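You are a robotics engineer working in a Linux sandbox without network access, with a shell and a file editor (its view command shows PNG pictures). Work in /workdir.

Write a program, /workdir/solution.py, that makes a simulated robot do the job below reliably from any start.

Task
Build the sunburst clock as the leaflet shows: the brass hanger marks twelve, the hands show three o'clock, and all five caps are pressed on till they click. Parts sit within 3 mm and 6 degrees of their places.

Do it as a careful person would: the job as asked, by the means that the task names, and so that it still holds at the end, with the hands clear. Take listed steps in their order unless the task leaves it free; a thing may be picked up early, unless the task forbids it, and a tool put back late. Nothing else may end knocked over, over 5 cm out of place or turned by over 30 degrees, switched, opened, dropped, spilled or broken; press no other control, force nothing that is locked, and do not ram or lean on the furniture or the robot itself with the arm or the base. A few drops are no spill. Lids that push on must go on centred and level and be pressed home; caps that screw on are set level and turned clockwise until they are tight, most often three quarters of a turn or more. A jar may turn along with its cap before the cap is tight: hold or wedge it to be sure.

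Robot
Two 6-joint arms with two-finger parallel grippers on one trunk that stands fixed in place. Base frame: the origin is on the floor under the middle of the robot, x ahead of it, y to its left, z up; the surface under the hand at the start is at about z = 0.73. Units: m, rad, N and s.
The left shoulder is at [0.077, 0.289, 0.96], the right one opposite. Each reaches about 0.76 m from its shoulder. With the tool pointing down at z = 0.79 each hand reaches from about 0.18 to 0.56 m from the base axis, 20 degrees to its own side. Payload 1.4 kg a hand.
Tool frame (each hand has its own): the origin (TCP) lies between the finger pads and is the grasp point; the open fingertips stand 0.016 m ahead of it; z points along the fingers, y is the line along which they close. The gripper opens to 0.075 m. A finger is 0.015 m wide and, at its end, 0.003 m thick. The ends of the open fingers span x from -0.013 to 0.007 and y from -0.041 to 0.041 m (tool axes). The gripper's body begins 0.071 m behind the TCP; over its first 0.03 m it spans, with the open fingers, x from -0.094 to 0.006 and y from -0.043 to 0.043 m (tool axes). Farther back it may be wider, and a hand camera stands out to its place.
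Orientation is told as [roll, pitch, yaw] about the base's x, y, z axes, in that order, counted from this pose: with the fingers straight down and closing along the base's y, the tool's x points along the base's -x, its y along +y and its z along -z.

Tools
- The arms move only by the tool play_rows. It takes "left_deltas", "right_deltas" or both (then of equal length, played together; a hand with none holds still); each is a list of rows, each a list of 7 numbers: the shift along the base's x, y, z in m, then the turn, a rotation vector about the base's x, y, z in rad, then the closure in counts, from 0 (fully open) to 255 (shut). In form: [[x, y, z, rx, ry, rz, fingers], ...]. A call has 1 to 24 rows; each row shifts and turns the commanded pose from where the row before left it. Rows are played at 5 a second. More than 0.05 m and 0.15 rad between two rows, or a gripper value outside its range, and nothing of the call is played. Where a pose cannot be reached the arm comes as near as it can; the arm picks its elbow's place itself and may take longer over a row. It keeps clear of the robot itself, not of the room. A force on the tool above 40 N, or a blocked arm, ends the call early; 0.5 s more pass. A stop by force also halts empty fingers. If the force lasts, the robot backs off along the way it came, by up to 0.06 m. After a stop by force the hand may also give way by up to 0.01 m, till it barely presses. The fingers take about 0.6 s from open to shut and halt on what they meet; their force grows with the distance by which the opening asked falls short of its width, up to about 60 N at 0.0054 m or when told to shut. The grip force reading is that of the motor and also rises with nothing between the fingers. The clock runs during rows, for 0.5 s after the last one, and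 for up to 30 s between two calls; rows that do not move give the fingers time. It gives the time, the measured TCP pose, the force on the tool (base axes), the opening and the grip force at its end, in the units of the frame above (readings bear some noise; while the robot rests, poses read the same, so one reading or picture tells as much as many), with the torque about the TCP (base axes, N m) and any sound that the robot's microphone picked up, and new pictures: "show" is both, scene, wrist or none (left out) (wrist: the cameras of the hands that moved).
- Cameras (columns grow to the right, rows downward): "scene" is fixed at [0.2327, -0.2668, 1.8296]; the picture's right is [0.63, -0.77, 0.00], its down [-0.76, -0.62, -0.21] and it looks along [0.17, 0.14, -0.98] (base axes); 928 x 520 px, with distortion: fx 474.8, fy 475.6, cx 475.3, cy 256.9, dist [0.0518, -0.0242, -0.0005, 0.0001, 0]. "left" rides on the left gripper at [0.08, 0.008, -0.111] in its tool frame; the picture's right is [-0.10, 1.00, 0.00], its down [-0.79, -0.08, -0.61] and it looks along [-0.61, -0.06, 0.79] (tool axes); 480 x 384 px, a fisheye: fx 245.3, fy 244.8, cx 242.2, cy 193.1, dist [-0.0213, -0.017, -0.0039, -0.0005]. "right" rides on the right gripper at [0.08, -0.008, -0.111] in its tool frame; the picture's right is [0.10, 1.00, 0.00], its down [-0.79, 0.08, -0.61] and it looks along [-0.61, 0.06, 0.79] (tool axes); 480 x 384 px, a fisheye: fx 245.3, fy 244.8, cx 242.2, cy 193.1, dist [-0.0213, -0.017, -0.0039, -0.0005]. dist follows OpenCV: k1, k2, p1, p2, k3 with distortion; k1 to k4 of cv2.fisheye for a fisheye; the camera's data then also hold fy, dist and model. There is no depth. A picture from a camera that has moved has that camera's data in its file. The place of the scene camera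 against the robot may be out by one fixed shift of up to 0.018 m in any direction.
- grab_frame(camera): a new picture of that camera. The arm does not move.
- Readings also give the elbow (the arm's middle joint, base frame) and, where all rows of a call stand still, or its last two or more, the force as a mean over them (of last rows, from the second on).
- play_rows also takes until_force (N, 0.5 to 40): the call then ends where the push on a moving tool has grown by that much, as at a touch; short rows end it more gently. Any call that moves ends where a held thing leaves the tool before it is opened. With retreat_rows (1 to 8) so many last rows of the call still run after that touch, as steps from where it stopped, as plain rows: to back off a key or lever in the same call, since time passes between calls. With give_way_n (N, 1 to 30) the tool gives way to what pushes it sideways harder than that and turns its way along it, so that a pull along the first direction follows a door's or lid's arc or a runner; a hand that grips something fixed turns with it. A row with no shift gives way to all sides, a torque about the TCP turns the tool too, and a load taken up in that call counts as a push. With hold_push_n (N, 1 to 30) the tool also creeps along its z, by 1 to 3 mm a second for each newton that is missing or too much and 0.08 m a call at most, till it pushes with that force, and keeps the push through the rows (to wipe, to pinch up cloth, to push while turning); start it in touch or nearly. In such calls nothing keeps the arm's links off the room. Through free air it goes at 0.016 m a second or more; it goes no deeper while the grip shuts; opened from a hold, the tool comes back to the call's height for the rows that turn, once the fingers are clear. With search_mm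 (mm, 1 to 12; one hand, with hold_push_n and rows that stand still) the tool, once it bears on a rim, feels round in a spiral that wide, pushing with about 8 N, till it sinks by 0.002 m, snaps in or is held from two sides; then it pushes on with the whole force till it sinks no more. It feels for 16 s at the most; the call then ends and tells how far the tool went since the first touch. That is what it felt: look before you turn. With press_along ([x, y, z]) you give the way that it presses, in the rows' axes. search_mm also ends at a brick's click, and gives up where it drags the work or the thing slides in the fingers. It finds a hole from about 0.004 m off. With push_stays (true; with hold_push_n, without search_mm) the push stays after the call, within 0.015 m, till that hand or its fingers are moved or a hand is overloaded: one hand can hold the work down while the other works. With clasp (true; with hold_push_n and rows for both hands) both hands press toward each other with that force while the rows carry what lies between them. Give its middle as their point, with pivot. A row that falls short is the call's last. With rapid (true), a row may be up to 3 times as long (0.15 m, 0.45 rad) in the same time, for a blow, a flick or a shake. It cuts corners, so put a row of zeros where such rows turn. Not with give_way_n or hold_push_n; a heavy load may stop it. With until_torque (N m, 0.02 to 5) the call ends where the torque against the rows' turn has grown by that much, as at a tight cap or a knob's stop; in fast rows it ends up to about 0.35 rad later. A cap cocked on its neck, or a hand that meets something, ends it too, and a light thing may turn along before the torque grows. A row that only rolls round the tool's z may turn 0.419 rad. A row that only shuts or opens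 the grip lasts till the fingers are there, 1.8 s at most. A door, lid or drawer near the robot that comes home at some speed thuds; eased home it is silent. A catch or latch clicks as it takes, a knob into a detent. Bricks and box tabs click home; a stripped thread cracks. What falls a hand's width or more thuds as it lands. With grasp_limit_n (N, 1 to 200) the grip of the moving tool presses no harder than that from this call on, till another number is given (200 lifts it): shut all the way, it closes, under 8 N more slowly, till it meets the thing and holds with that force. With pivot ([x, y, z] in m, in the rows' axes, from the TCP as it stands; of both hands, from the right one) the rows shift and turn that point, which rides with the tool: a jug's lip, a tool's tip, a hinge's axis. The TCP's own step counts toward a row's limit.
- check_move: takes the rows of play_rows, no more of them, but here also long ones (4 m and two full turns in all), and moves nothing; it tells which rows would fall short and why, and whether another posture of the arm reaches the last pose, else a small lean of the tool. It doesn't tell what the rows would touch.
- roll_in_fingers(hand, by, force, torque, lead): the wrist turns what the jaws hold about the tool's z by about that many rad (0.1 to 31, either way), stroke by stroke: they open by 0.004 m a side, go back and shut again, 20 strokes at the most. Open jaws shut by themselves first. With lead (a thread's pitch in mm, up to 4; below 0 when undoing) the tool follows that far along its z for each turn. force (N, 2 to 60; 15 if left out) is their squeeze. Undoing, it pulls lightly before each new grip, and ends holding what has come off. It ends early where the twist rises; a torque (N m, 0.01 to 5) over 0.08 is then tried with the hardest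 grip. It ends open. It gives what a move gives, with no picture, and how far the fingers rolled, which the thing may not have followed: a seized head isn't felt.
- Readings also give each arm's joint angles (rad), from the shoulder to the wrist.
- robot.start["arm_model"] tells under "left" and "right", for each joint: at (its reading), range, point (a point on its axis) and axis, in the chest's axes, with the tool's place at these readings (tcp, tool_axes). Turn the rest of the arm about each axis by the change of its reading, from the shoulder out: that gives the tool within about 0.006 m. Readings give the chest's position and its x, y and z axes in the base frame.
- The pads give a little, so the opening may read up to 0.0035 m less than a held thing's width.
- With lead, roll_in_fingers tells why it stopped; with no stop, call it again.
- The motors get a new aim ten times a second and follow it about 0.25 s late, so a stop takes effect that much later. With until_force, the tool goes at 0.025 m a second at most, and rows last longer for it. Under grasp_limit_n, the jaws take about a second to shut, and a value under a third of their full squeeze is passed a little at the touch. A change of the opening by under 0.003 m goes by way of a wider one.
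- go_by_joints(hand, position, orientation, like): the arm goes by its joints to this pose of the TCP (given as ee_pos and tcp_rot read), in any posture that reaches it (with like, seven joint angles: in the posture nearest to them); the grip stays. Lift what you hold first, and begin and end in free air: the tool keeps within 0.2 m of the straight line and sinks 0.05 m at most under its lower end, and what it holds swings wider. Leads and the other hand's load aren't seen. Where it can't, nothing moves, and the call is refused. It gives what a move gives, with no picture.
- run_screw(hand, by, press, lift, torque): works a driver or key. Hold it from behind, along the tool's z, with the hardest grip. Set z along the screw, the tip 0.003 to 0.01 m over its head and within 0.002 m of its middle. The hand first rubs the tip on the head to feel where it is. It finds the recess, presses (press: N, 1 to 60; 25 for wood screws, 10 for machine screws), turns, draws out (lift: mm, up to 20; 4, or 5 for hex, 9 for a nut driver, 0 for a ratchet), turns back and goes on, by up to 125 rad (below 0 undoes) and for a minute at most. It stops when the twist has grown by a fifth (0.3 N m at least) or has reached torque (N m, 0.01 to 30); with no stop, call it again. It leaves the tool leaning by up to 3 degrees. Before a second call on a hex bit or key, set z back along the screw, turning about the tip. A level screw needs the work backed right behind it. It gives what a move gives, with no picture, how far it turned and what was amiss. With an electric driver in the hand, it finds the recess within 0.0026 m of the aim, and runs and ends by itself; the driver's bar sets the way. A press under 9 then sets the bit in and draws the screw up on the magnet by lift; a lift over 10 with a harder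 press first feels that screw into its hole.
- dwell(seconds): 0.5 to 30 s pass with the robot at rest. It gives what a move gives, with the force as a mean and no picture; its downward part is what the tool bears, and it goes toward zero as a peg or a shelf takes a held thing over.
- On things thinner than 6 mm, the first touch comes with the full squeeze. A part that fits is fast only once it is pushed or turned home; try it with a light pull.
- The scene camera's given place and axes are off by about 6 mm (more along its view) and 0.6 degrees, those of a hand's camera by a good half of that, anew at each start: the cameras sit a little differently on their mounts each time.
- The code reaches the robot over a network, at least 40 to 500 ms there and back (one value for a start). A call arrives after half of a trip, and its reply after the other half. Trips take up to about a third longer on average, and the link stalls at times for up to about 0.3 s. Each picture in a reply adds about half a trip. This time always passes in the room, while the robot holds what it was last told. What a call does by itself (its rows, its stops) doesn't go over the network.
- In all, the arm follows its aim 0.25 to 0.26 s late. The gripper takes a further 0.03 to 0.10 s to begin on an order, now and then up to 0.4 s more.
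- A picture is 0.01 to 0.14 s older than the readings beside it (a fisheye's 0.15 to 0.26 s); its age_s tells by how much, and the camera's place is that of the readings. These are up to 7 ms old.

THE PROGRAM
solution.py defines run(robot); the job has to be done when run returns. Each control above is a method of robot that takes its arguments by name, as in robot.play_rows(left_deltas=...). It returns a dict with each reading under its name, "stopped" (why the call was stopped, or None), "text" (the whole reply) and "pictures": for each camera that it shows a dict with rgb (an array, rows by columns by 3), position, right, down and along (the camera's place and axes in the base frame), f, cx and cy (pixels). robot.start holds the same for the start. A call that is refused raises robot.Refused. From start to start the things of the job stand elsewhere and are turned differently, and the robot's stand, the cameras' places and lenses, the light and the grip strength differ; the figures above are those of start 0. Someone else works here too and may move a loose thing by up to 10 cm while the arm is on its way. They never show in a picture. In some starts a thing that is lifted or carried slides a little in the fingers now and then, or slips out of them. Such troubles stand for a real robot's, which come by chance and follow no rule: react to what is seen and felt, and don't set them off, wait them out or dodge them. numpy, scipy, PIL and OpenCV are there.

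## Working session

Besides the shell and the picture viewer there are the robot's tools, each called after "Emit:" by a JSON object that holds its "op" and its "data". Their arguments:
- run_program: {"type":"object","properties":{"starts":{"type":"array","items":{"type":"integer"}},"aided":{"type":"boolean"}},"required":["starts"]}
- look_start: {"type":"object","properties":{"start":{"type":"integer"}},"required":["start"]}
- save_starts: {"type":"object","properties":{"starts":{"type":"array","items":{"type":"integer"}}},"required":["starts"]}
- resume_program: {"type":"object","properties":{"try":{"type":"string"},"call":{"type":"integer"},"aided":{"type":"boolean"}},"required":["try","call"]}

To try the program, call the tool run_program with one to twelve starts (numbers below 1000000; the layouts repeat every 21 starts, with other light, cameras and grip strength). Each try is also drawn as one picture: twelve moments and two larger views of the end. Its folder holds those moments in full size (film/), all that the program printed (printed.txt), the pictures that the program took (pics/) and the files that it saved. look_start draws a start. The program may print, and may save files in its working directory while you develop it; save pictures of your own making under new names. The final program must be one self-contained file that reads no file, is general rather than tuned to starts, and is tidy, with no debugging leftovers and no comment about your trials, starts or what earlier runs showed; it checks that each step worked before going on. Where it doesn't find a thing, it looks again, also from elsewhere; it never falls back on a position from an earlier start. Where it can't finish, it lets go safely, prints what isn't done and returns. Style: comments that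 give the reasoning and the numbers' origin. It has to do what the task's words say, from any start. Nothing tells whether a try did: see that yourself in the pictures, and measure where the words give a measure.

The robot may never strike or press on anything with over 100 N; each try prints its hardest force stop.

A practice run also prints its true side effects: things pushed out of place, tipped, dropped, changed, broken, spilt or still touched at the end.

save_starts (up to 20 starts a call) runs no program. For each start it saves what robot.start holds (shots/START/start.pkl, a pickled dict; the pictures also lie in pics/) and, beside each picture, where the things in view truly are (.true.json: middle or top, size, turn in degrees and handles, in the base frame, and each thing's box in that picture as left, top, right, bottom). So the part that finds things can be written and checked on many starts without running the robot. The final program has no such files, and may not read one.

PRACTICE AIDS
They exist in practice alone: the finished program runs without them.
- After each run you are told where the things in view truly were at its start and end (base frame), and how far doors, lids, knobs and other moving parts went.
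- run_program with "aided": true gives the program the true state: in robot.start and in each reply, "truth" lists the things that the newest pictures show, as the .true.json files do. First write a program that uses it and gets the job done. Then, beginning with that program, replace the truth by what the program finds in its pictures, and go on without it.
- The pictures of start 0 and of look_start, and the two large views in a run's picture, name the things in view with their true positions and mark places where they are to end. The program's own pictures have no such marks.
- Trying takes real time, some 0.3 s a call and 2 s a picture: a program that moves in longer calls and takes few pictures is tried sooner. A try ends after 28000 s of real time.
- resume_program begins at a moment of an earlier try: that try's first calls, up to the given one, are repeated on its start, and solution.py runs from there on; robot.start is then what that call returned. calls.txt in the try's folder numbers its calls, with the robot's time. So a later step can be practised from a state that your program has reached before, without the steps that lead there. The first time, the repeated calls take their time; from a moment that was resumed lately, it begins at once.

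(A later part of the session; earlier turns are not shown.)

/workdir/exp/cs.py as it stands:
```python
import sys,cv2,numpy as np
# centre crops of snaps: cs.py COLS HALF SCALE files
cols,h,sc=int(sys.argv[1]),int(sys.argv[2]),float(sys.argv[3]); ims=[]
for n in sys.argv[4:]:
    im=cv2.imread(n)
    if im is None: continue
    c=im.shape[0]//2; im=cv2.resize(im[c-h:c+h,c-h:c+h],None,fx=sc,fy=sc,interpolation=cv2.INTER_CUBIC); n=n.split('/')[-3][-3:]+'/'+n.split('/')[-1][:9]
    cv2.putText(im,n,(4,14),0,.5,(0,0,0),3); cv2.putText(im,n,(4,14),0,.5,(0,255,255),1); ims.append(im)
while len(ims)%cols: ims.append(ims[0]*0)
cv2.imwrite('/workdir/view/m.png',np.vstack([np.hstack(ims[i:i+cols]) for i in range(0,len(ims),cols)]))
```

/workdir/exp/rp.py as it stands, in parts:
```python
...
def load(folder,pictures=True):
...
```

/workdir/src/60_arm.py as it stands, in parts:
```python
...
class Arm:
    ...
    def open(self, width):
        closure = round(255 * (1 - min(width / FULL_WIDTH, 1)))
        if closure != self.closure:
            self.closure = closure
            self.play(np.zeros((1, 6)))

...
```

```bash
cd /workdir && python - <<'E'
import sys,numpy as np
sys.path.insert(0,'exp')
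from rp import load
np.set_printoptions(precision=3,suppress=True,linewidth=200)
L=load('runs/019_start7',False)
for i in (355,356,357,358,359,360,445):
    n,k,r=L[i]
    print(i,n,{a:(np.array(b)[:,:6]*1e3).round(0).tolist() if 'deltas' in a else b for a,b in k.items()})
    print('   ',r if isinstance(r,str) else r['text'][:330].replace('\n',' | '), None if isinstance(r,str) else r['right_joint angles'])
E
```

```text
355 play_rows {'right_deltas': [[0.0, 3.0, 12.0, 2.0, -14.0, 3.0], [0.0, 0.0, 1.0, -0.0, 1.0, 0.0], [0.0, 0.0, 1.0, -0.0, 1.0, 0.0], [0.0, 0.0, 1.0, -0.0, 1.0, 0.0], [0.0, 0.0, 0.0, 0.0, 0.0, 0.0], [0.0, 0.0, 0.0, 0.0, 0.0, 0.0], [-2.0, -1.0, -3.0, -2.0, 6.0, 0.0]]}
    clock: 615.1 | left_ee_pos: [0.276, 0.4557, 0.931] | left_tcp_rot: [0.035, 0.015, 0.576] | left_ft_force: [0.2, -0.2, -0.4] | left_torque: [-0.01, 0.0, -0.03] | left_width: 0.0268 | left_grasp_force: 0.0 | left_joint angles: [-0.599, 0.176, 0.0, 1.831, 1.148, 1.606, -0.023] | left_elbow: [0.115, 0.337, 1.22] | right_ee_pos: [0.4637, -0.1156, 0.79 [0.365, 1.005, 0.0, 1.07, 1.094, 1.546, 0.586]
356 play_rows {'right_deltas': [[1.0, -2.0, -4.0, 6.0, 19.0, 1.0], [0.0, -0.0, 0.0, 5.0, 25.0, -1.0], [0.0, -0.0, 0.0, 8.0, 37.0, -1.0], [0.0, -0.0, 0.0, 8.0, 37.0, -1.0], [0.0, -0.0, 0.0, 8.0, 37.0, -1.0], [0.0, -0.0, 0.0, 8.0, 37.0, -1.0], [-2.0, -1.0, 0.0, 8.0, 37.0, -1.0], [-7.0, -2.0, -1.0, 8.0, 37.0, -1.0], [-7.0, -3.0, -0.0, 8.0, 37.0, -1.0], [-8.0, -2.0, -0.0, 8.0, 36.0, -1.0], [-5.0, -2.0, -0.0, 5.0, 24.0, -0.0], [-2.0, -1.0, 0.0, 3.0, 12.0, -0.0], [0.0, 0.0, 0.0, 0.0, 0.0, 0.0]]}
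    clock: 617.3 | left_ee_pos: [0.276, 0.4557, 0.9311] | left_tcp_rot: [0.035, 0.015, 0.576] | left_ft_force: [0.0, 0.2, -1.1] | left_torque: [-0.03, -0.01, 0.0] | left_width: 0.0268 | left_grasp_force: 0.0 | left_joint angles: [-0.599, 0.176, 0.0, 1.831, 1.148, 1.606, -0.023] | left_elbow: [0.115, 0.337, 1.22] | right_ee_pos: [0.4648, -0.1209, 0.79 [0.321, 1.361, 0.0, 0.456, 1.55, 1.449, 0.532]
357 play_rows {'right_deltas': [[4.0, -2.0, 6.0, -2.0, -29.0, 4.0], [-2.0, -3.0, 7.0, -0.0, -1.0, -0.0], [-3.0, -1.0, 7.0, -1.0, -0.0, 0.0], [-1.0, -1.0, 3.0, -0.0, -0.0, 0.0], [0.0, 0.0, 0.0, 0.0, 0.0, 0.0]]}
    clock: 618.9 | left_ee_pos: [0.276, 0.4557, 0.9311] | left_tcp_rot: [0.035, 0.015, 0.576] | left_ft_force: [0.0, -0.6, 0.1] | left_torque: [-0.03, -0.04, -0.03] | left_width: 0.0268 | left_grasp_force: 0.1 | left_joint angles: [-0.599, 0.176, 0.0, 1.831, 1.148, 1.606, -0.023] | left_elbow: [0.115, 0.337, 1.22] | right_ee_pos: [0.4624, -0.1272, 0. [0.309, 1.234, 0.0, 0.641, 1.47, 1.447, 0.524]
358 play_rows {'right_deltas': [[0.0, -1.0, -12.0, -12.0, 1.0, 5.0], [-0.0, 0.0, -5.0, -0.0, 0.0, 0.0], [-0.0, 0.0, -5.0, 0.0, 0.0, 0.0], [-0.0, 0.0, -3.0, 0.0, 0.0, 0.0], [0.0, 0.0, 0.0, 0.0, 0.0, 0.0]]}
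    clock: 620.5 | left_ee_pos: [0.276, 0.4557, 0.9311] | left_tcp_rot: [0.035, 0.015, 0.576] | left_ft_force: [0.1, -0.1, -0.1] | left_torque: [0.0, -0.07, 0.03] | left_width: 0.0268 | left_grasp_force: 0.1 | left_joint angles: [-0.599, 0.176, 0.0, 1.831, 1.148, 1.606, -0.023] | left_elbow: [0.115, 0.337, 1.22] | right_ee_pos: [0.4646, -0.128, 0.798 [0.309, 1.22, 0.0, 0.695, 1.412, 1.456, 0.52]
359 play_rows {'right_deltas': [[0.0, 0.0, 0.0, 0.0, 0.0, 0.0]]}
    clock: 621.4 | left_ee_pos: [0.276, 0.4557, 0.9311] | left_tcp_rot: [0.035, 0.015, 0.576] | left_ft_force: [0.8, 0.7, 0.2] | left_mean force: [0.43, 0.17, 0.22] | left_torque: [0.0, -0.01, -0.06] | left_width: 0.0268 | left_grasp_force: 0.1 | left_joint angles: [-0.599, 0.176, 0.0, 1.831, 1.148, 1.606, -0.023] | left_elbow: [0.115, 0.337, 1.22] | r [0.309, 1.222, 0.0, 0.691, 1.424, 1.473, 0.518]
360 play_rows {'right_deltas': [[8.0, 1.0, 12.0, 3.0, -39.0, 4.0], [-0.0, -1.0, 8.0, 0.0, -0.0, -0.0], [-1.0, -2.0, 12.0, 0.0, -0.0, -0.0], [-1.0, -0.0, 8.0, 0.0, 0.0, 0.0], [-0.0, -0.0, 4.0, 0.0, 0.0, 0.0], [0.0, 0.0, 0.0, 0.0, 0.0, 0.0]]}
    clock: 623.2 | left_ee_pos: [0.276, 0.4557, 0.9311] | left_tcp_rot: [0.035, 0.015, 0.576] | left_ft_force: [0.3, -0.4, -0.6] | left_torque: [-0.03, -0.06, -0.02] | left_width: 0.0268 | left_grasp_force: 0.0 | left_joint angles: [-0.599, 0.176, 0.0, 1.831, 1.148, 1.606, -0.023] | left_elbow: [0.115, 0.337, 1.22] | right_ee_pos: [0.4666, -0.1329, 0 [0.304, 1.192, 0.0, 0.634, 1.494, 1.473, 0.517]
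445 play_rows {'right_deltas': [[1.0, -2.0, -1.0, -13.0, 2.0, -105.0], [1.0, -2.0, -1.0, -12.0, 2.0, -105.0], [1.0, -2.0, -1.0, -13.0, 2.0, -105.0], [0.0, 0.0, -0.0, 15.0, 9.0, 19.0], [0.0, 0.0, -0.0, 22.0, 14.0, 29.0], [0.0, 0.0, -0.0, 22.0, 14.0, 29.0], [0.0, 0.0, -0.0, 22.0, 13.0, 29.0], [0.0, 0.0, -0.0, 22.0, 14.0, 29.0], [0.0, 0.0, -0.0, 22.0, 14.0, 29.0], [0.0, 0.0, -0.0, 21.0, 13.0, 29.0], [0.0, 0.0, -0.0, 21.0, 14.0, 29.0], [-5.0, -1.0, -0.0, 21.0, 14.0, 29.0], [-4.0, -1.0, -0.0, 14.0, 9.0, 19.0], [-3.0, -3.0, -1.0, -6.0, 2.0, 21.0], [0.0, 0.0, 0.0, 0.0, 0.0, 0.0]]}
    clock: 782.8 | left_ee_pos: [0.277, 0.4558, 0.9311] | left_tcp_rot: [0.033, 0.017, 0.576] | left_ft_force: [0.8, 0.8, 0.7] | left_torque: [0.01, -0.04, -0.04] | left_width: 0.0268 | left_grasp_force: 0.0 | left_joint angles: [-0.599, 0.182, 0.0, 1.827, 1.15, 1.604, -0.023] | left_elbow: [0.1161, 0.3379, 1.2201] | right_ee_pos: [0.4679, -0.1168, 0 [0.223, 1.077, 0.0, 1.033, 1.374, 0.796, -2.039]
```

```bash
cd /workdir && sed -n '/^46|75 PICK/,/^59|107 PICK/p' runs/019_start7/log.txt | grep -vE "match|found|postures" | cut -c1-140; for s in 12 4; do echo == $s; grep -E "PICK|FIT|LAY|TROUBLE|gripped|DRAG|DONE|seen" runs/019_start$s/log.txt | cut -c1-140 | head -48; done
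```

```text
46|75 PICK padauk wedge [ 514.2 -617.   740.5] right cost 8.57   lean 45.0 turn 30.0 w 43.43 57.43
50|93     look 0.49 119 [ 1.   2.   0.5  0.1 -0.2  0.2]
50|93    seen padauk wedge 0.45 [ 0.4  1.6  1.7  0.2  0.4 -1.1]
50|93       miss [ 1.  -5.5  1.3]
51|95       miss [-0.5 -0.   0.9]
52|96       miss [ 0.3  1.2 -0.2]
53|101    gripped 0.0 [ 3.  -1.5  5.1]
53|101 TROUBLE the fingers missed the padauk wedge
56|103     look 0.54 136 [ 0.2  1.3  1.   0.3 -0.1  0.1]
56|103 PICK padauk wedge [ 514.4 -615.2  742.3] right cost 8.59   lean 40.0 turn 42.0 w 60.88 74.88
59|107     look 0.59 53 [-0.2  1.4 -0.3  0.3  0.   0.1]
59|107    seen padauk wedge 0.05 [ 1.1 -1.4 -2.2 -1.4 -0.5 -1.1]
59|107 PICK padauk wedge [ 490.3 -449.9  745.8] right cost 1.05 direct fine lean 15.0 turn 0.0 w 43.0 57.0
== 12
46|89 PICK padauk wedge [ 665.1 -568.8  735.4] right cost 10.07   lean 40.0 turn -52.0 w 52.57 66.57
50|108    seen padauk wedge 0.14 [ 2.8 -0.5  3.4 -0.6  0.6  1.6]
50|108 PICK padauk wedge [485.1 254.7 736.2] left cost 4.71  fine lean 7.0 turn 0.0 w 43.0 57.0
54|118    seen padauk wedge 0.68 [ 0.8  0.7  1.1  0.3  0.6 -0.4]
60|132    gripped 41.9 [0.1 0.5 0.5]
62|134 LAY padauk wedge [380.  20. 739.] cost 2.28 onward 0.79 spare 24.83
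68|146 PICK padauk wedge [378.4  20.8 745.5] right cost 1.09 direct fine lean 0.0 turn 0.0 w 43.0 57.0
72|157    seen padauk wedge 0.71 [-0.   1.7 -0.3 -0.   0.3 -0. ]
76|166    gripped 41.7 [ 0.5 -0.5  0.1]
78|169 FIT padauk wedge at 9 0.7
92|195 PICK padauk wedge [ 465.5 -161.9  764.7] right cost 0.62 direct fine lean 0.0 turn 0.0 w 43.0 57.0
95|199    seen padauk wedge 0.51 [-0.6 -0.2  0.7 -0.9  1.9 -0.1]
99|208    gripped 43.3 [-0.3  0.1 -0. ]
101|210 FIT padauk wedge at 9 0.34
115|232 DONE padauk wedge at 9 [-0.6  0.8 -1.3  1.5  1.8  0.4]
115|232 PICK padauk wedge [ 376.2 -495.2  745.9] right cost 4.31  fine lean 0.0 turn 0.0 w 43.0 57.0
118|240    seen padauk wedge 0.8 [ 0.1  0.4 -0.6 -0.5 -0.1  0.1]
123|251    gripped 42.4 [-0.4  0.   0.9]
125|253 LAY padauk wedge [ 460. -520.  739.] cost 1.57 onward 0.89 spare 68.72
131|264 PICK padauk wedge [ 457.7 -519.6  745.5] right cost 0.89 direct fine lean 7.0 turn 0.0 w 43.0 57.0
135|275    seen padauk wedge 0.7 [-2.1 -0.4  0.5 -0.3  0.2  0.2]
138|282    gripped 42.8 [ 1.9 -0.1  2.9]
140|284 FIT padauk wedge at 12 0.81
154|310 DONE padauk wedge at 12 [ 0.2 -0.1 -0.6 -0.4 -0.7 -0. ]
154|310 PICK maple wedge [677.8  51.2 737.4] left cost 15.76   lean 41.03 turn -30.0 w 42.18 56.18
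158|322    seen maple wedge 0.61 [-0.9  1.3 -0.9  0.3  0.9 -0.2]
166|342    gripped 0.0 [-2.9  1.8 -6.9]
166|342 TROUBLE the fingers missed the maple wedge
169|346 DRAG maple wedge [677.   52.4 736.6] [-24.9  60.1   0. ] 0.0 1.6
173|357    seen maple wedge 0.32 [10.4 -3.1  1.4 -0.2  1.4  2.9]
173|357 DRAG maple wedge [689.4  49.9 738. ] [-24.9  60.1   0. ] 0.0 1.82
176|363    seen maple wedge 0.52 [-0.2 -1.   0.4  0.6 -0.2  0.3]
180|373 TROUBLE the left arm stopped: stopped in row 5 (left hand): the arm was blocked (hand on something outside); the commanded pose is n
184|377 DRAG maple wedge [689.1  48.8 738.6] [-24.9  60.1   0. ] 0.0 1.83
187|383    seen maple wedge 0.59 [ 0.1  0.7 -0.5 -0.2  0.2 -0.1]
191|393 TROUBLE the left arm stopped: stopped in row 5 (left hand): the arm was blocked (hand on something outside); the commanded pose is n
195|397 DRAG maple wedge [689.2  49.5 738. ] [-24.9  60.1   0. ] 0.0 1.83
198|403    seen maple wedge 0.5 [-0.1  0.5  0.1 -0.4  0.1 -0.4]
202|413 TROUBLE the left arm stopped: stopped in row 5 (left hand): the arm was blocked (hand on something outside); the commanded pose is n
206|417 DRAG maple wedge [689.2  50.1 738.1] [-24.9  60.1   0. ] 0.0 1.82
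209|423    seen maple wedge 0.52 [ 0.3  0.2 -0.2  0.3 -0.1  0.4]
213|433 TROUBLE the left arm stopped: stopped in row 5 (left hand): the arm was blocked (hand on something outside); the commanded pose is n
217|438 DRAG maple wedge [689.4  50.2 737.9] [-24.9  60.1   0. ] 0.0 1.83
220|444    seen maple wedge 0.53 [-0.4 -1.4  0.6 -0.   0.1  0. ]
223|452 TROUBLE the left arm stopped: stopped in row 10 (left hand): the arm was blocked (hand on something outside); the commanded pose is 
227|456 DRAG maple wedge [689.   48.9 738.5] [-24.9  60.1   0. ] 0.0 1.83
230|462    seen maple wedge 0.53 [-0.2  0.9 -0.1 -0.1  0.2 -0.2]
235|474 TROUBLE the left arm stopped: stopped in row 5 (left hand): the arm was blocked (hand on something outside); the commanded pose is n
== 4
46|90 PICK padauk wedge [ 680.4 -482.6  736.2] right cost 7.99   lean 40.0 turn -15.0 w 33.76 47.76
50|109    seen padauk wedge 0.85 [-1.7  0.2  1.2 -0.2  0.3 -0.1]
52|114    gripped 29.8 [ 1.3 -1.4  3.3]
54|116 TROUBLE there is no room to put down the padauk wedge
59|126 PICK padauk wedge [ 676.5 -482.2  738.2] right cost 7.24   lean 40.0 turn -15.0 w 33.76 47.76
62|130    seen padauk wedge 0.84 [-0.1 -0.2 -0.4 -0.4  0.1 -0.4]
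68|144    gripped 28.8 [1.1 0.9 1.8]
70|146 TROUBLE there is no room to put down the padauk wedge
75|155 PICK padauk wedge [ 677.3 -483.3  737. ] right cost 7.04   lean 40.0 turn 0.0 w 31.0 45.0
78|159    seen padauk wedge 0.75 [-0.6  0.8  0.4 -0.   0.   0.1]
86|177    gripped 32.0 [ 0.3 -0.2  0.5]
88|180 LAY padauk wedge [ 480. -480.  739.] cost 1.89 onward 0.81 spare 46.67
94|194 PICK padauk wedge [ 477.3 -478.4  745.5] right cost 0.79 direct fine lean 0.0 turn 0.0 w 43.0 57.0
98|205    seen padauk wedge 0.74 [-0.8  0.1  0.5 -0.1 -0.1 -0.1]
101|213    gripped 42.2 [-0.1 -0.8  2.5]
103|215 FIT padauk wedge at 6 0.66
119|246 DONE padauk wedge at 6 [ 0.5  0.4 -0.6  0.  -0.9  0. ]
119|246 PICK padauk wedge [638.  123.7 743. ] left cost 6.39   lean 40.0 turn 0.0 w 43.0 57.0
123|257    seen padauk wedge 0.78 [-0.3  0.8  0.8 -0.1  0.4  0.2]
127|267    gripped 42.2 [ 0.1 -0.   0.6]
129|269 LAY padauk wedge [380.   0. 739.] cost 2.39 onward 0.89 spare 24.9
135|282 PICK padauk wedge [377.9   2.2 745.5] right cost 1.19 direct fine lean 7.0 turn 0.0 w 43.0 57.0
140|295    seen padauk wedge 0.72 [-1.3  1.6  0.1  0.5 -0.3  0. ]
144|304    gripped 42.2 [ 0.1 -0.2  0.2]
146|306 FIT padauk wedge at 9 0.47
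159|328 DONE padauk wedge at 9 [ 0.1  0.8 -1.   0.9 -0.4  0.2]
159|328 PICK maple wedge [471.1 -13.6 745.5] right cost 4.84   lean 15.0 turn 0.0 w 37.0 51.0
163|338    seen maple wedge 0.75 [-0.2  0.2  0.4 -1.1 -0.2 -0. ]
168|349    gripped 37.8 [ 0.4 -0.   1. ]
170|351 LAY maple wedge [380. -20. 739.] cost 1.9 onward 0.68 spare 25.73
176|362 PICK maple wedge [378.1 -20.9 745.5] right cost 0.68 direct fine lean 0.0 turn 0.0 w 43.0 57.0
180|373    seen maple wedge 0.78 [-0.3 -0.4  0.7  0.1 -0.1  0.3]
183|380    gripped 42.6 [1.  0.7 1.3]
185|382 FIT maple wedge at 7 0.72
211|434 DONE maple wedge at 7 [ 0.  -0.1  0.4 -0.4  0.4  0.1]
211|434 DRAG walnut wedge [665.1 -22.5 736.2] [-19.1  46.2   0. ] 0.0 1.73
216|449    seen walnut wedge 0.9 [-0.2  0.3  0.3 -0.1  0.5  0. ]
224|468    seen walnut wedge 0.11 [ 1.3  1.  -0.1 -0.6  0.6  1.8]
224|468 DRAG walnut wedge [664.9 -22.4 737.4] [-19.1  46.2   0. ] 0.0 1.74
227|473    seen walnut wedge 0.89 [ 0.1  0.4 -0.7  0.3  0.4  0.3]
235|492    seen walnut wedge 0.04 [ 3.7 -1.1 -0.1  1.2  1.  -3. ]
235|492 PICK walnut wedge [ 470.9 -365.5  746. ] right cost 0.99 direct fine lean 7.0 turn 0.0 w 43.0 57.0
239|502    seen walnut wedge 0.83 [ 0.4  0.1 -0.2 -0.   0.4  0.2]
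243|512    gripped 40.3 [-3.1 -0.4  0.8]
245|514 FIT walnut wedge at 8 0.48
266|554 DONE walnut wedge at 8 [-0.7 -1.   0.2 -0.8  0.2 -0. ]
266|554 PICK rosette [ 649.1 -141.4  732.7] right cost 5.84   lean 34.0 turn -15.0 w 49.0 63.0
269|561    seen rosette 0.54 [ 0.6 -0.2  0.3 -0.1 -1.9  0. ]
```

```bash
cd /workdir && cat > exp/far.py <<'E'
import json,glob,numpy as np
for s in range(21):
    seen={}
    for f in glob.glob(f'/workdir/shots/{s}/pics/*.true.json')+glob.glob(f'/workdir/shots/{s}/*.true.json'):
        d=json.load(open(f))
        for t in (d if isinstance(d,list) else d.get('things',d)):
            seen[(t['name'],tuple(np.round(t.get('middle') or t.get('top'),2)))]=t
    out=[]
    for t in seen.values():
        p=np.array(t.get('middle') or t.get('top'))
        if not any(k in t['name'] for k in('wedge','cap','rosette','hand')): 
            if 'base' in t['name']: out.insert(0,'base(%d,%d)'%tuple(p[:2]*1e3))
            continue
        sh=min([(0.06,.3),(0.06,-.3)],key=lambda a:np.hypot(*(p[:2]-a))); v=p[:2]-sh; r=np.hypot(*v)
        if r>.615:
            turn=t.get('turn'); turn=turn if np.isscalar(turn) else turn[-1]
            a=(turn-np.degrees(np.arctan2(v[1],v[0]))+180)%360-180
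            out.append('%s r%d a%d z%d'%(t['name'][:6],r*1e3,a,p[2]*1e3-730))
    print(s,'; '.join(out))
E
python exp/far.py 2>&1 | tail -25; sed -n '/^78|169 FIT/,/^92|195 PICK/p' runs/019_start12/log.txt | grep -v miss | cut -c1-140
```

```text
Traceback (most recent call last):
  File "/workdir/exp/far.py", line 7, in <module>
    seen[(t['name'],tuple(np.round(t.get('middle') or t.get('top'),2)))]=t
                          ~~~~~~~~^^^^^^^^^^^^^^^^^^^^^^^^^^^^^^^^^^^
TypeError: unsupported operand type(s) for *: 'NoneType' and 'float'
78|169 FIT padauk wedge at 9 0.7
81|177     look 0.6 400 [ 0.1 -0.3  0.2 -0.1 -0.  -0. ]
81|177     load 0.57 0.57 91 [-0.3  0.1 -0.  -0.6 -0.9  0.5]
84|182     look 0.64 401 [-0.2  0.1 -0.3 -0.   0.  -0.1]
84|182     load 0.59 0.59 91 [-0.4  0.1  0.  -0.7 -1.2  0.5]
86|185     look 0.63 401 [-0.4  0.2 -0.1 -0.   0.1 -0. ]
86|185     load 0.59 0.59 91 [-0.4  0.1 -0.  -0.6 -1.   0.5]
86|185    hover [ 0.1  0.5  0.2  0.3 -0.1  0.3]
87|188    try [0. 0.] sunk 6.87 [-0.2  0.3 11.4  0.6  0.1 -0.1] [0.0, -0.2, -0.8]
88|190    down [ 0.1 -0.2  0.6 -0.2  0.6  0.2]
92|195     look 0.63 422 [-0.3  0.3 -0.9  0.1  0.1  0. ]
92|195    seat 0.62 [-0.4  2.1 -2.2  2.8  0.2  0.7]
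92|195 PICK padauk wedge [ 465.5 -161.9  764.7] right cost 0.62 direct fine lean 0.0 turn 0.0 w 43.0 57.0
```

```bash
cd /workdir && f=$(ls shots/1/pics/*.true.json | head -1); head -c 700 $f; echo; cat exp/tx.py | head -20
```

```text
{"time_s": 0.0, "things": [{"name": "padauk clock wedge", "centre": [0.3, -0.105, 0.74], "size": [0.083, 0.051, 0.014], "yaw": 85.0, "tilt": 12, "foot_top_z": [0.725, 0.754], "box": [64, 91, 116, 133]}, {"name": "maple clock wedge", "centre": [0.32, -0.53, 0.745], "size": [0.083, 0.051, 0.014], "yaw": -171.0, "tilt": 12, "foot_top_z": [0.729, 0.761], "box": [-18, 152, -5, 188]}, {"name": "walnut clock wedge", "centre": [0.363, 0.021, 0.746], "size": [0.083, 0.051, 0.014], "yaw": -88.0, "tilt": 0, "foot_top_z": [0.739, 0.753], "box": [137, 118, 198, 156]}, {"name": "padauk clock wedge", "centre": [0.696, -0.496, 0.737], "size": [0.083, 0.051, 0.014], "yaw": 27.0, "tilt": 0, "foot_top_z": [0.7
import rp,sys,re,collections
L=rp.load('/workdir/runs/'+sys.argv[1],False); C=collections.OrderedDict()
for i,(n,k,r) in enumerate(L[1:],1):
    t=r if isinstance(r,str) else r['text']
    for l in t.split('\n'):
        if re.match(r'(clock|left_|right_|chest|truth)',l) or 'allow a turn' in l: continue
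        C.setdefault(re.sub(r'-?[\d.]+','#',l)[:200],[]).append((i,l,isinstance(r,dict) and bool(r.get('stopped'))))
for k,v in C.items(): print(len(v),[x[0] for x in v[:8]],v[0][2],v[0][1][:300])
```

```bash
cd /workdir && cat > exp/far.py <<'E'
import json,glob,numpy as np
for s in range(21):
    seen={}
    for f in glob.glob(f'/workdir/shots/{s}/pics/*.true.json'):
        for t in json.load(open(f))['things']:
            if 'centre' in t: seen[(t['name'],tuple(np.round(t['centre'],2)))]=t
    out=[]
    for t in seen.values():
        p=np.array(t['centre'])
        if not any(k in t['name'] for k in('wedge','cap','rosette','hand')): 
            if 'base' in t['name']: out.insert(0,'base(%d,%d)'%tuple(p[:2]*1e3))
            continue
        sh=min([(0.06,.3),(0.06,-.3)],key=lambda a:np.hypot(*(p[:2]-a))); v=p[:2]-sh; r=np.hypot(*v)
        if r>.61:
            a=(t.get('yaw',0)-np.degrees(np.arctan2(v[1],v[0]))+180)%360-180
            out.append('%s r%d a%d (%d,%d) t%d'%(t['name'].replace('clock ','')[:6],r*1e3,a,p[0]*1e3,p[1]*1e3,t.get('tilt',0)))
    print(s,'; '.join(out))
E
python exp/far.py 2>&1 | tail -25
```

```text
0 padauk r653 a33 (675,78) t0
1 padauk r665 a44 (696,-496) t0; maple  r655 a-18 (692,127) t0
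2 padauk r663 a142 (708,157) t0; walnut r641 a-119 (628,2) t0; maple  r624 a-95 (667,-447) t0
3 
4 padauk r615 a163 (648,117) t9; walnut r663 a65 (667,-33) t0; padauk r641 a-32 (676,-478) t0; rosett r610 a173 (650,-145) t0
5 maple  r654 a-160 (687,113) t0; maple  r676 a105 (683,-564) t0
6 padauk r659 a-83 (668,-556) t0; maple  r617 a-81 (652,124) t12; rosett r623 a8 (674,-194) t0
7 maple  r636 a-103 (661,89) t13
8 padauk r636 a-51 (679,151) t0; maple  r645 a-108 (649,37) t10; rosett r672 a-14 (670,-583) t0
9 brass  r643 a-96 (664,-78) t0
10 padauk r676 a-34 (679,27) t0; long m r624 a-59 (597,-618) t0; brass  r633 a140 (659,-94) t0
11 walnut r641 a159 (655,-59) t7; padauk r610 a-105 (664,-212) t0; maple  r620 a99 (664,156) t0
12 padauk r654 a-69 (655,-572) t0; maple  r667 a-62 (678,47) t0; rosett r647 a75 (670,-84) t0; brass  r625 a-42 (620,-21) t0
13 maple  r633 a-174 (676,153) t0; rosett r621 a-77 (674,-398) t0
14 maple  r631 a-24 (677,164) t0; rosett r631 a-136 (666,-123) t0
15 padauk r641 a79 (681,138) t0; walnut r650 a-154 (651,29) t8
16 maple  r695 a144 (687,-600) t0; maple  r669 a-152 (688,68) t0; brass  r659 a-69 (651,7) t180
17 rosett r620 a-74 (650,-491) t0; brass  r661 a164 (653,6) t0
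18 walnut r617 a-118 (628,-59) t0
19 rosett r697 a74 (743,-439) t0
20 rosett r651 a168 (675,-516) t0
```

```bash
cd /workdir && sed -n '/^46|90 PICK/,/^88|180 LAY/p' runs/019_start4/log.txt | grep -vE "match|found|postures" | cut -c1-120; cat exp/mock.py; S=runs/019_start4/s; python exp/cs.py 4 200 0.9 $S/0050_seen.jpg $S/0054_load.jpg $S/0070_load.jpg $S/0088_load.jpg  runs/019_start7/s/0050_seen.jpg runs/019_start7/s/0059_seen.jpg runs/019_start12/s/0158_seen.jpg runs/019_start12/s/0050_seen.jpg
```

```text
46|90 PICK padauk wedge [ 680.4 -482.6  736.2] right cost 7.99   lean 40.0 turn -15.0 w 33.76 47.76
50|109     look 0.8 29 [ 0.2  0.1  0.  -0.1  0.   0.1]
50|109    seen padauk wedge 0.85 [-1.7  0.2  1.2 -0.2  0.3 -0.1]
50|109       miss [1.  0.6 1.8]
51|111       miss [ 0.6 -0.9 -0.1]
52|114    gripped 29.8 [ 1.3 -1.4  3.3]
54|116     look 0.79 30 [-0.7 -0.6  0.  -0.1  0.1 -0. ]
54|116     load 0.29 0.76 73 [-2.1  2.2  1.9 -5.8 -0.4 -8.2]
54|116 TROUBLE there is no room to put down the padauk wedge
59|126     look 0.78 32 [-0.6 -0.7  0.2 -0.1  0.1 -0.1]
59|126 PICK padauk wedge [ 676.5 -482.2  738.2] right cost 7.24   lean 40.0 turn -15.0 w 33.76 47.76
62|130     look 0.77 28 [-0.1 -0.5  0.5  0.  -0.  -0.1]
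62|130    seen padauk wedge 0.84 [-0.1 -0.2 -0.4 -0.4  0.1 -0.4]
62|130       miss [ 2.6  0.1 -3.9]
63|133       miss [-0.6  0.4 -2.1]
64|135       miss [ 2.2 -1.4  3.1]
65|137       miss [-1.5 -0.1 -2.2]
66|139       miss [ 2.3 -1.1  2.7]
67|141       miss [1.  0.4 1.1]
68|144    gripped 28.8 [1.1 0.9 1.8]
70|146     look 0.77 28 [-0.2  0.4 -0.7  0.1  0.  -0. ]
70|146     load 0.23 0.63 79 [ -4.1   4.3   2.  -10.3  -0.  -11.9]
70|146 TROUBLE there is no room to put down the padauk wedge
75|155     look 0.79 31 [ 0.2  0.3 -0.1  0.  -0.   0. ]
75|155 PICK padauk wedge [ 677.3 -483.3  737. ] right cost 7.04   lean 40.0 turn 0.0 w 31.0 45.0
78|159     look 0.82 26 [ 0.  -0.2  0.2 -0.  -0.  -0. ]
78|159    seen padauk wedge 0.75 [-0.6  0.8  0.4 -0.   0.   0.1]
78|159       miss [ 2.4 -0.8 -0. ]
79|162       miss [ 2.5 -0.7  4.1]
80|164       miss [-1.8  0.5 -2.7]
81|166       miss [-2.8  1.6 -5.3]
82|168       miss [ 1.9 -0.2  3.1]
83|170       miss [ 2.2 -0.2  2.8]
84|173       miss [ 1.  -0.7  2.3]
85|175       miss [-0.3 -0.1 -0.2]
86|177    gripped 32.0 [ 0.3 -0.2  0.5]
88|180     look 0.8 28 [-0.3 -0.4  0.1 -0.   0.  -0.1]
88|180     load 0.71 0.71 89 [-0.   0.1 -0.  -0.1 -0.6  0.2]
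88|180 LAY padauk wedge [ 480. -480.  739.] cost 1.89 onward 0.81 spare 46.67
from dv import *
import solution as S
WW=pickle.load(open('worlds.pkl','rb')); K={k.name:k for k in KINDS+CAP.postures}
class Rb:
    Refused=KeyError
    def __init__(s,start): s.start=start; s.calls=0; s.clock=0; s.cmd={a:reading(start,a) for a in('left','right')}; s.w={'left':.075,'right':.075}; s.B=None
    def reply(s):
        r=dict(s.start,stopped=None,text='',heard='snap' if s.B and s.B.pressing else None); s.calls+=1
        for a,T in s.cmd.items():
            r[a+'_ee_pos']=T[:3,3]; r[a+'_tcp_rot']=Rotation.from_matrix((T@inverse(DOWN))[:3,:3]).as_euler('xyz'); r[a+'_width']=s.w[a]
        return r
    def go_by_joints(s,**k): return s.reply()
    def play_rows(s,**k):
        for a in s.cmd:
            for row in k.get(a+'_deltas',[]):
                s.cmd[a]=nudge(s.cmd[a],np.array(row[:6])); s.clock+=.2; s.w[a]=.075*(1-row[6]/255) if row[6]<255 else s.hold
                arm=[x for x in s.B.arms if x.side==a][0]
                if arm.chain.margin(arm.chain.joints(s.cmd[a]))<-.15: print('  !! command out of range',arm.chain.joints(s.cmd[a]))
        s.clock+=.9; return s.reply()
Arm.STICTION=Arm.BACKLASH=np.zeros(6); Arm.STIFFNESS=Arm.STIFFNESS*1e6
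class M(Builder):
    def survey(s):
        board,clock,fixed,inp,parts,cals=WW[s.n]; W=s.world=World(board); W.clock,W.fixed,W.in_play=clock,fixed.copy(),inp; W.parts=[Part(K[n],T.copy()) for n,T in parts if T[0,3]<.75 or n!='cap']
        caps=[p for p in W.parts if p.kind is CAP]; caps[0].kind=UPTURNED_CAP
        while W.missing(CAP): W.parts.append(Part(CAP,shift(.3,.2,TABLE)))
        for a in s.arms: a.calibration=cals[a.side]; a.regain_command()
        s.active=s.arms[1]
    pressing=False
    def press_home(s):
        s.pressing=True; r=Builder.press_home(s); s.pressing=False; return r
    def drop_in(s,*a): s.robot.hold=0; return Builder.drop_in(s,*a)
    def look(s,arm,resting_at=None): s.robot.clock+=2
    def confirm(s,arm,part): s.robot.clock+=2; return True
    def pick(s,plan): s.robot.hold=plan.width; return Builder.pick(s,plan)
    def draw(s,*a): s.robot.hold=0; return Builder.draw(s,*a)
World.relocate=lambda s,part,view: part
def tr(*a):
    if a[0] in ('DRAG','TROUBLE') or (a[0] in('PICK','LAY','FIT') and LOUD): print(*[round(float(x),2) if isinstance(x,(float,np.floating)) else x for x in a])
    if a[0] in('PICK','LAY','FIT','DRAG'): SEQ.append(a[0][0]+('' if a[0]!='PICK' else a[3][0]+'%.0f'%a[5]))
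S.trace=tr; LOUD='-v' in sys.argv; np.set_printoptions(precision=0)
for n in [int(a) for a in sys.argv[1:] if a!='-v']:
    SEQ=[]; t=time.process_time(); r=Rb(rp.load(f'/workdir/runs/007_start{n}')[0][2]); B=M(r); B.n=n; B.robot=r; r.B=B; B.build(); print(n,'calls',r.calls,'clock %d cpu %d'%(r.clock,time.process_time()-t),''.join(SEQ).replace('P',' '))
```

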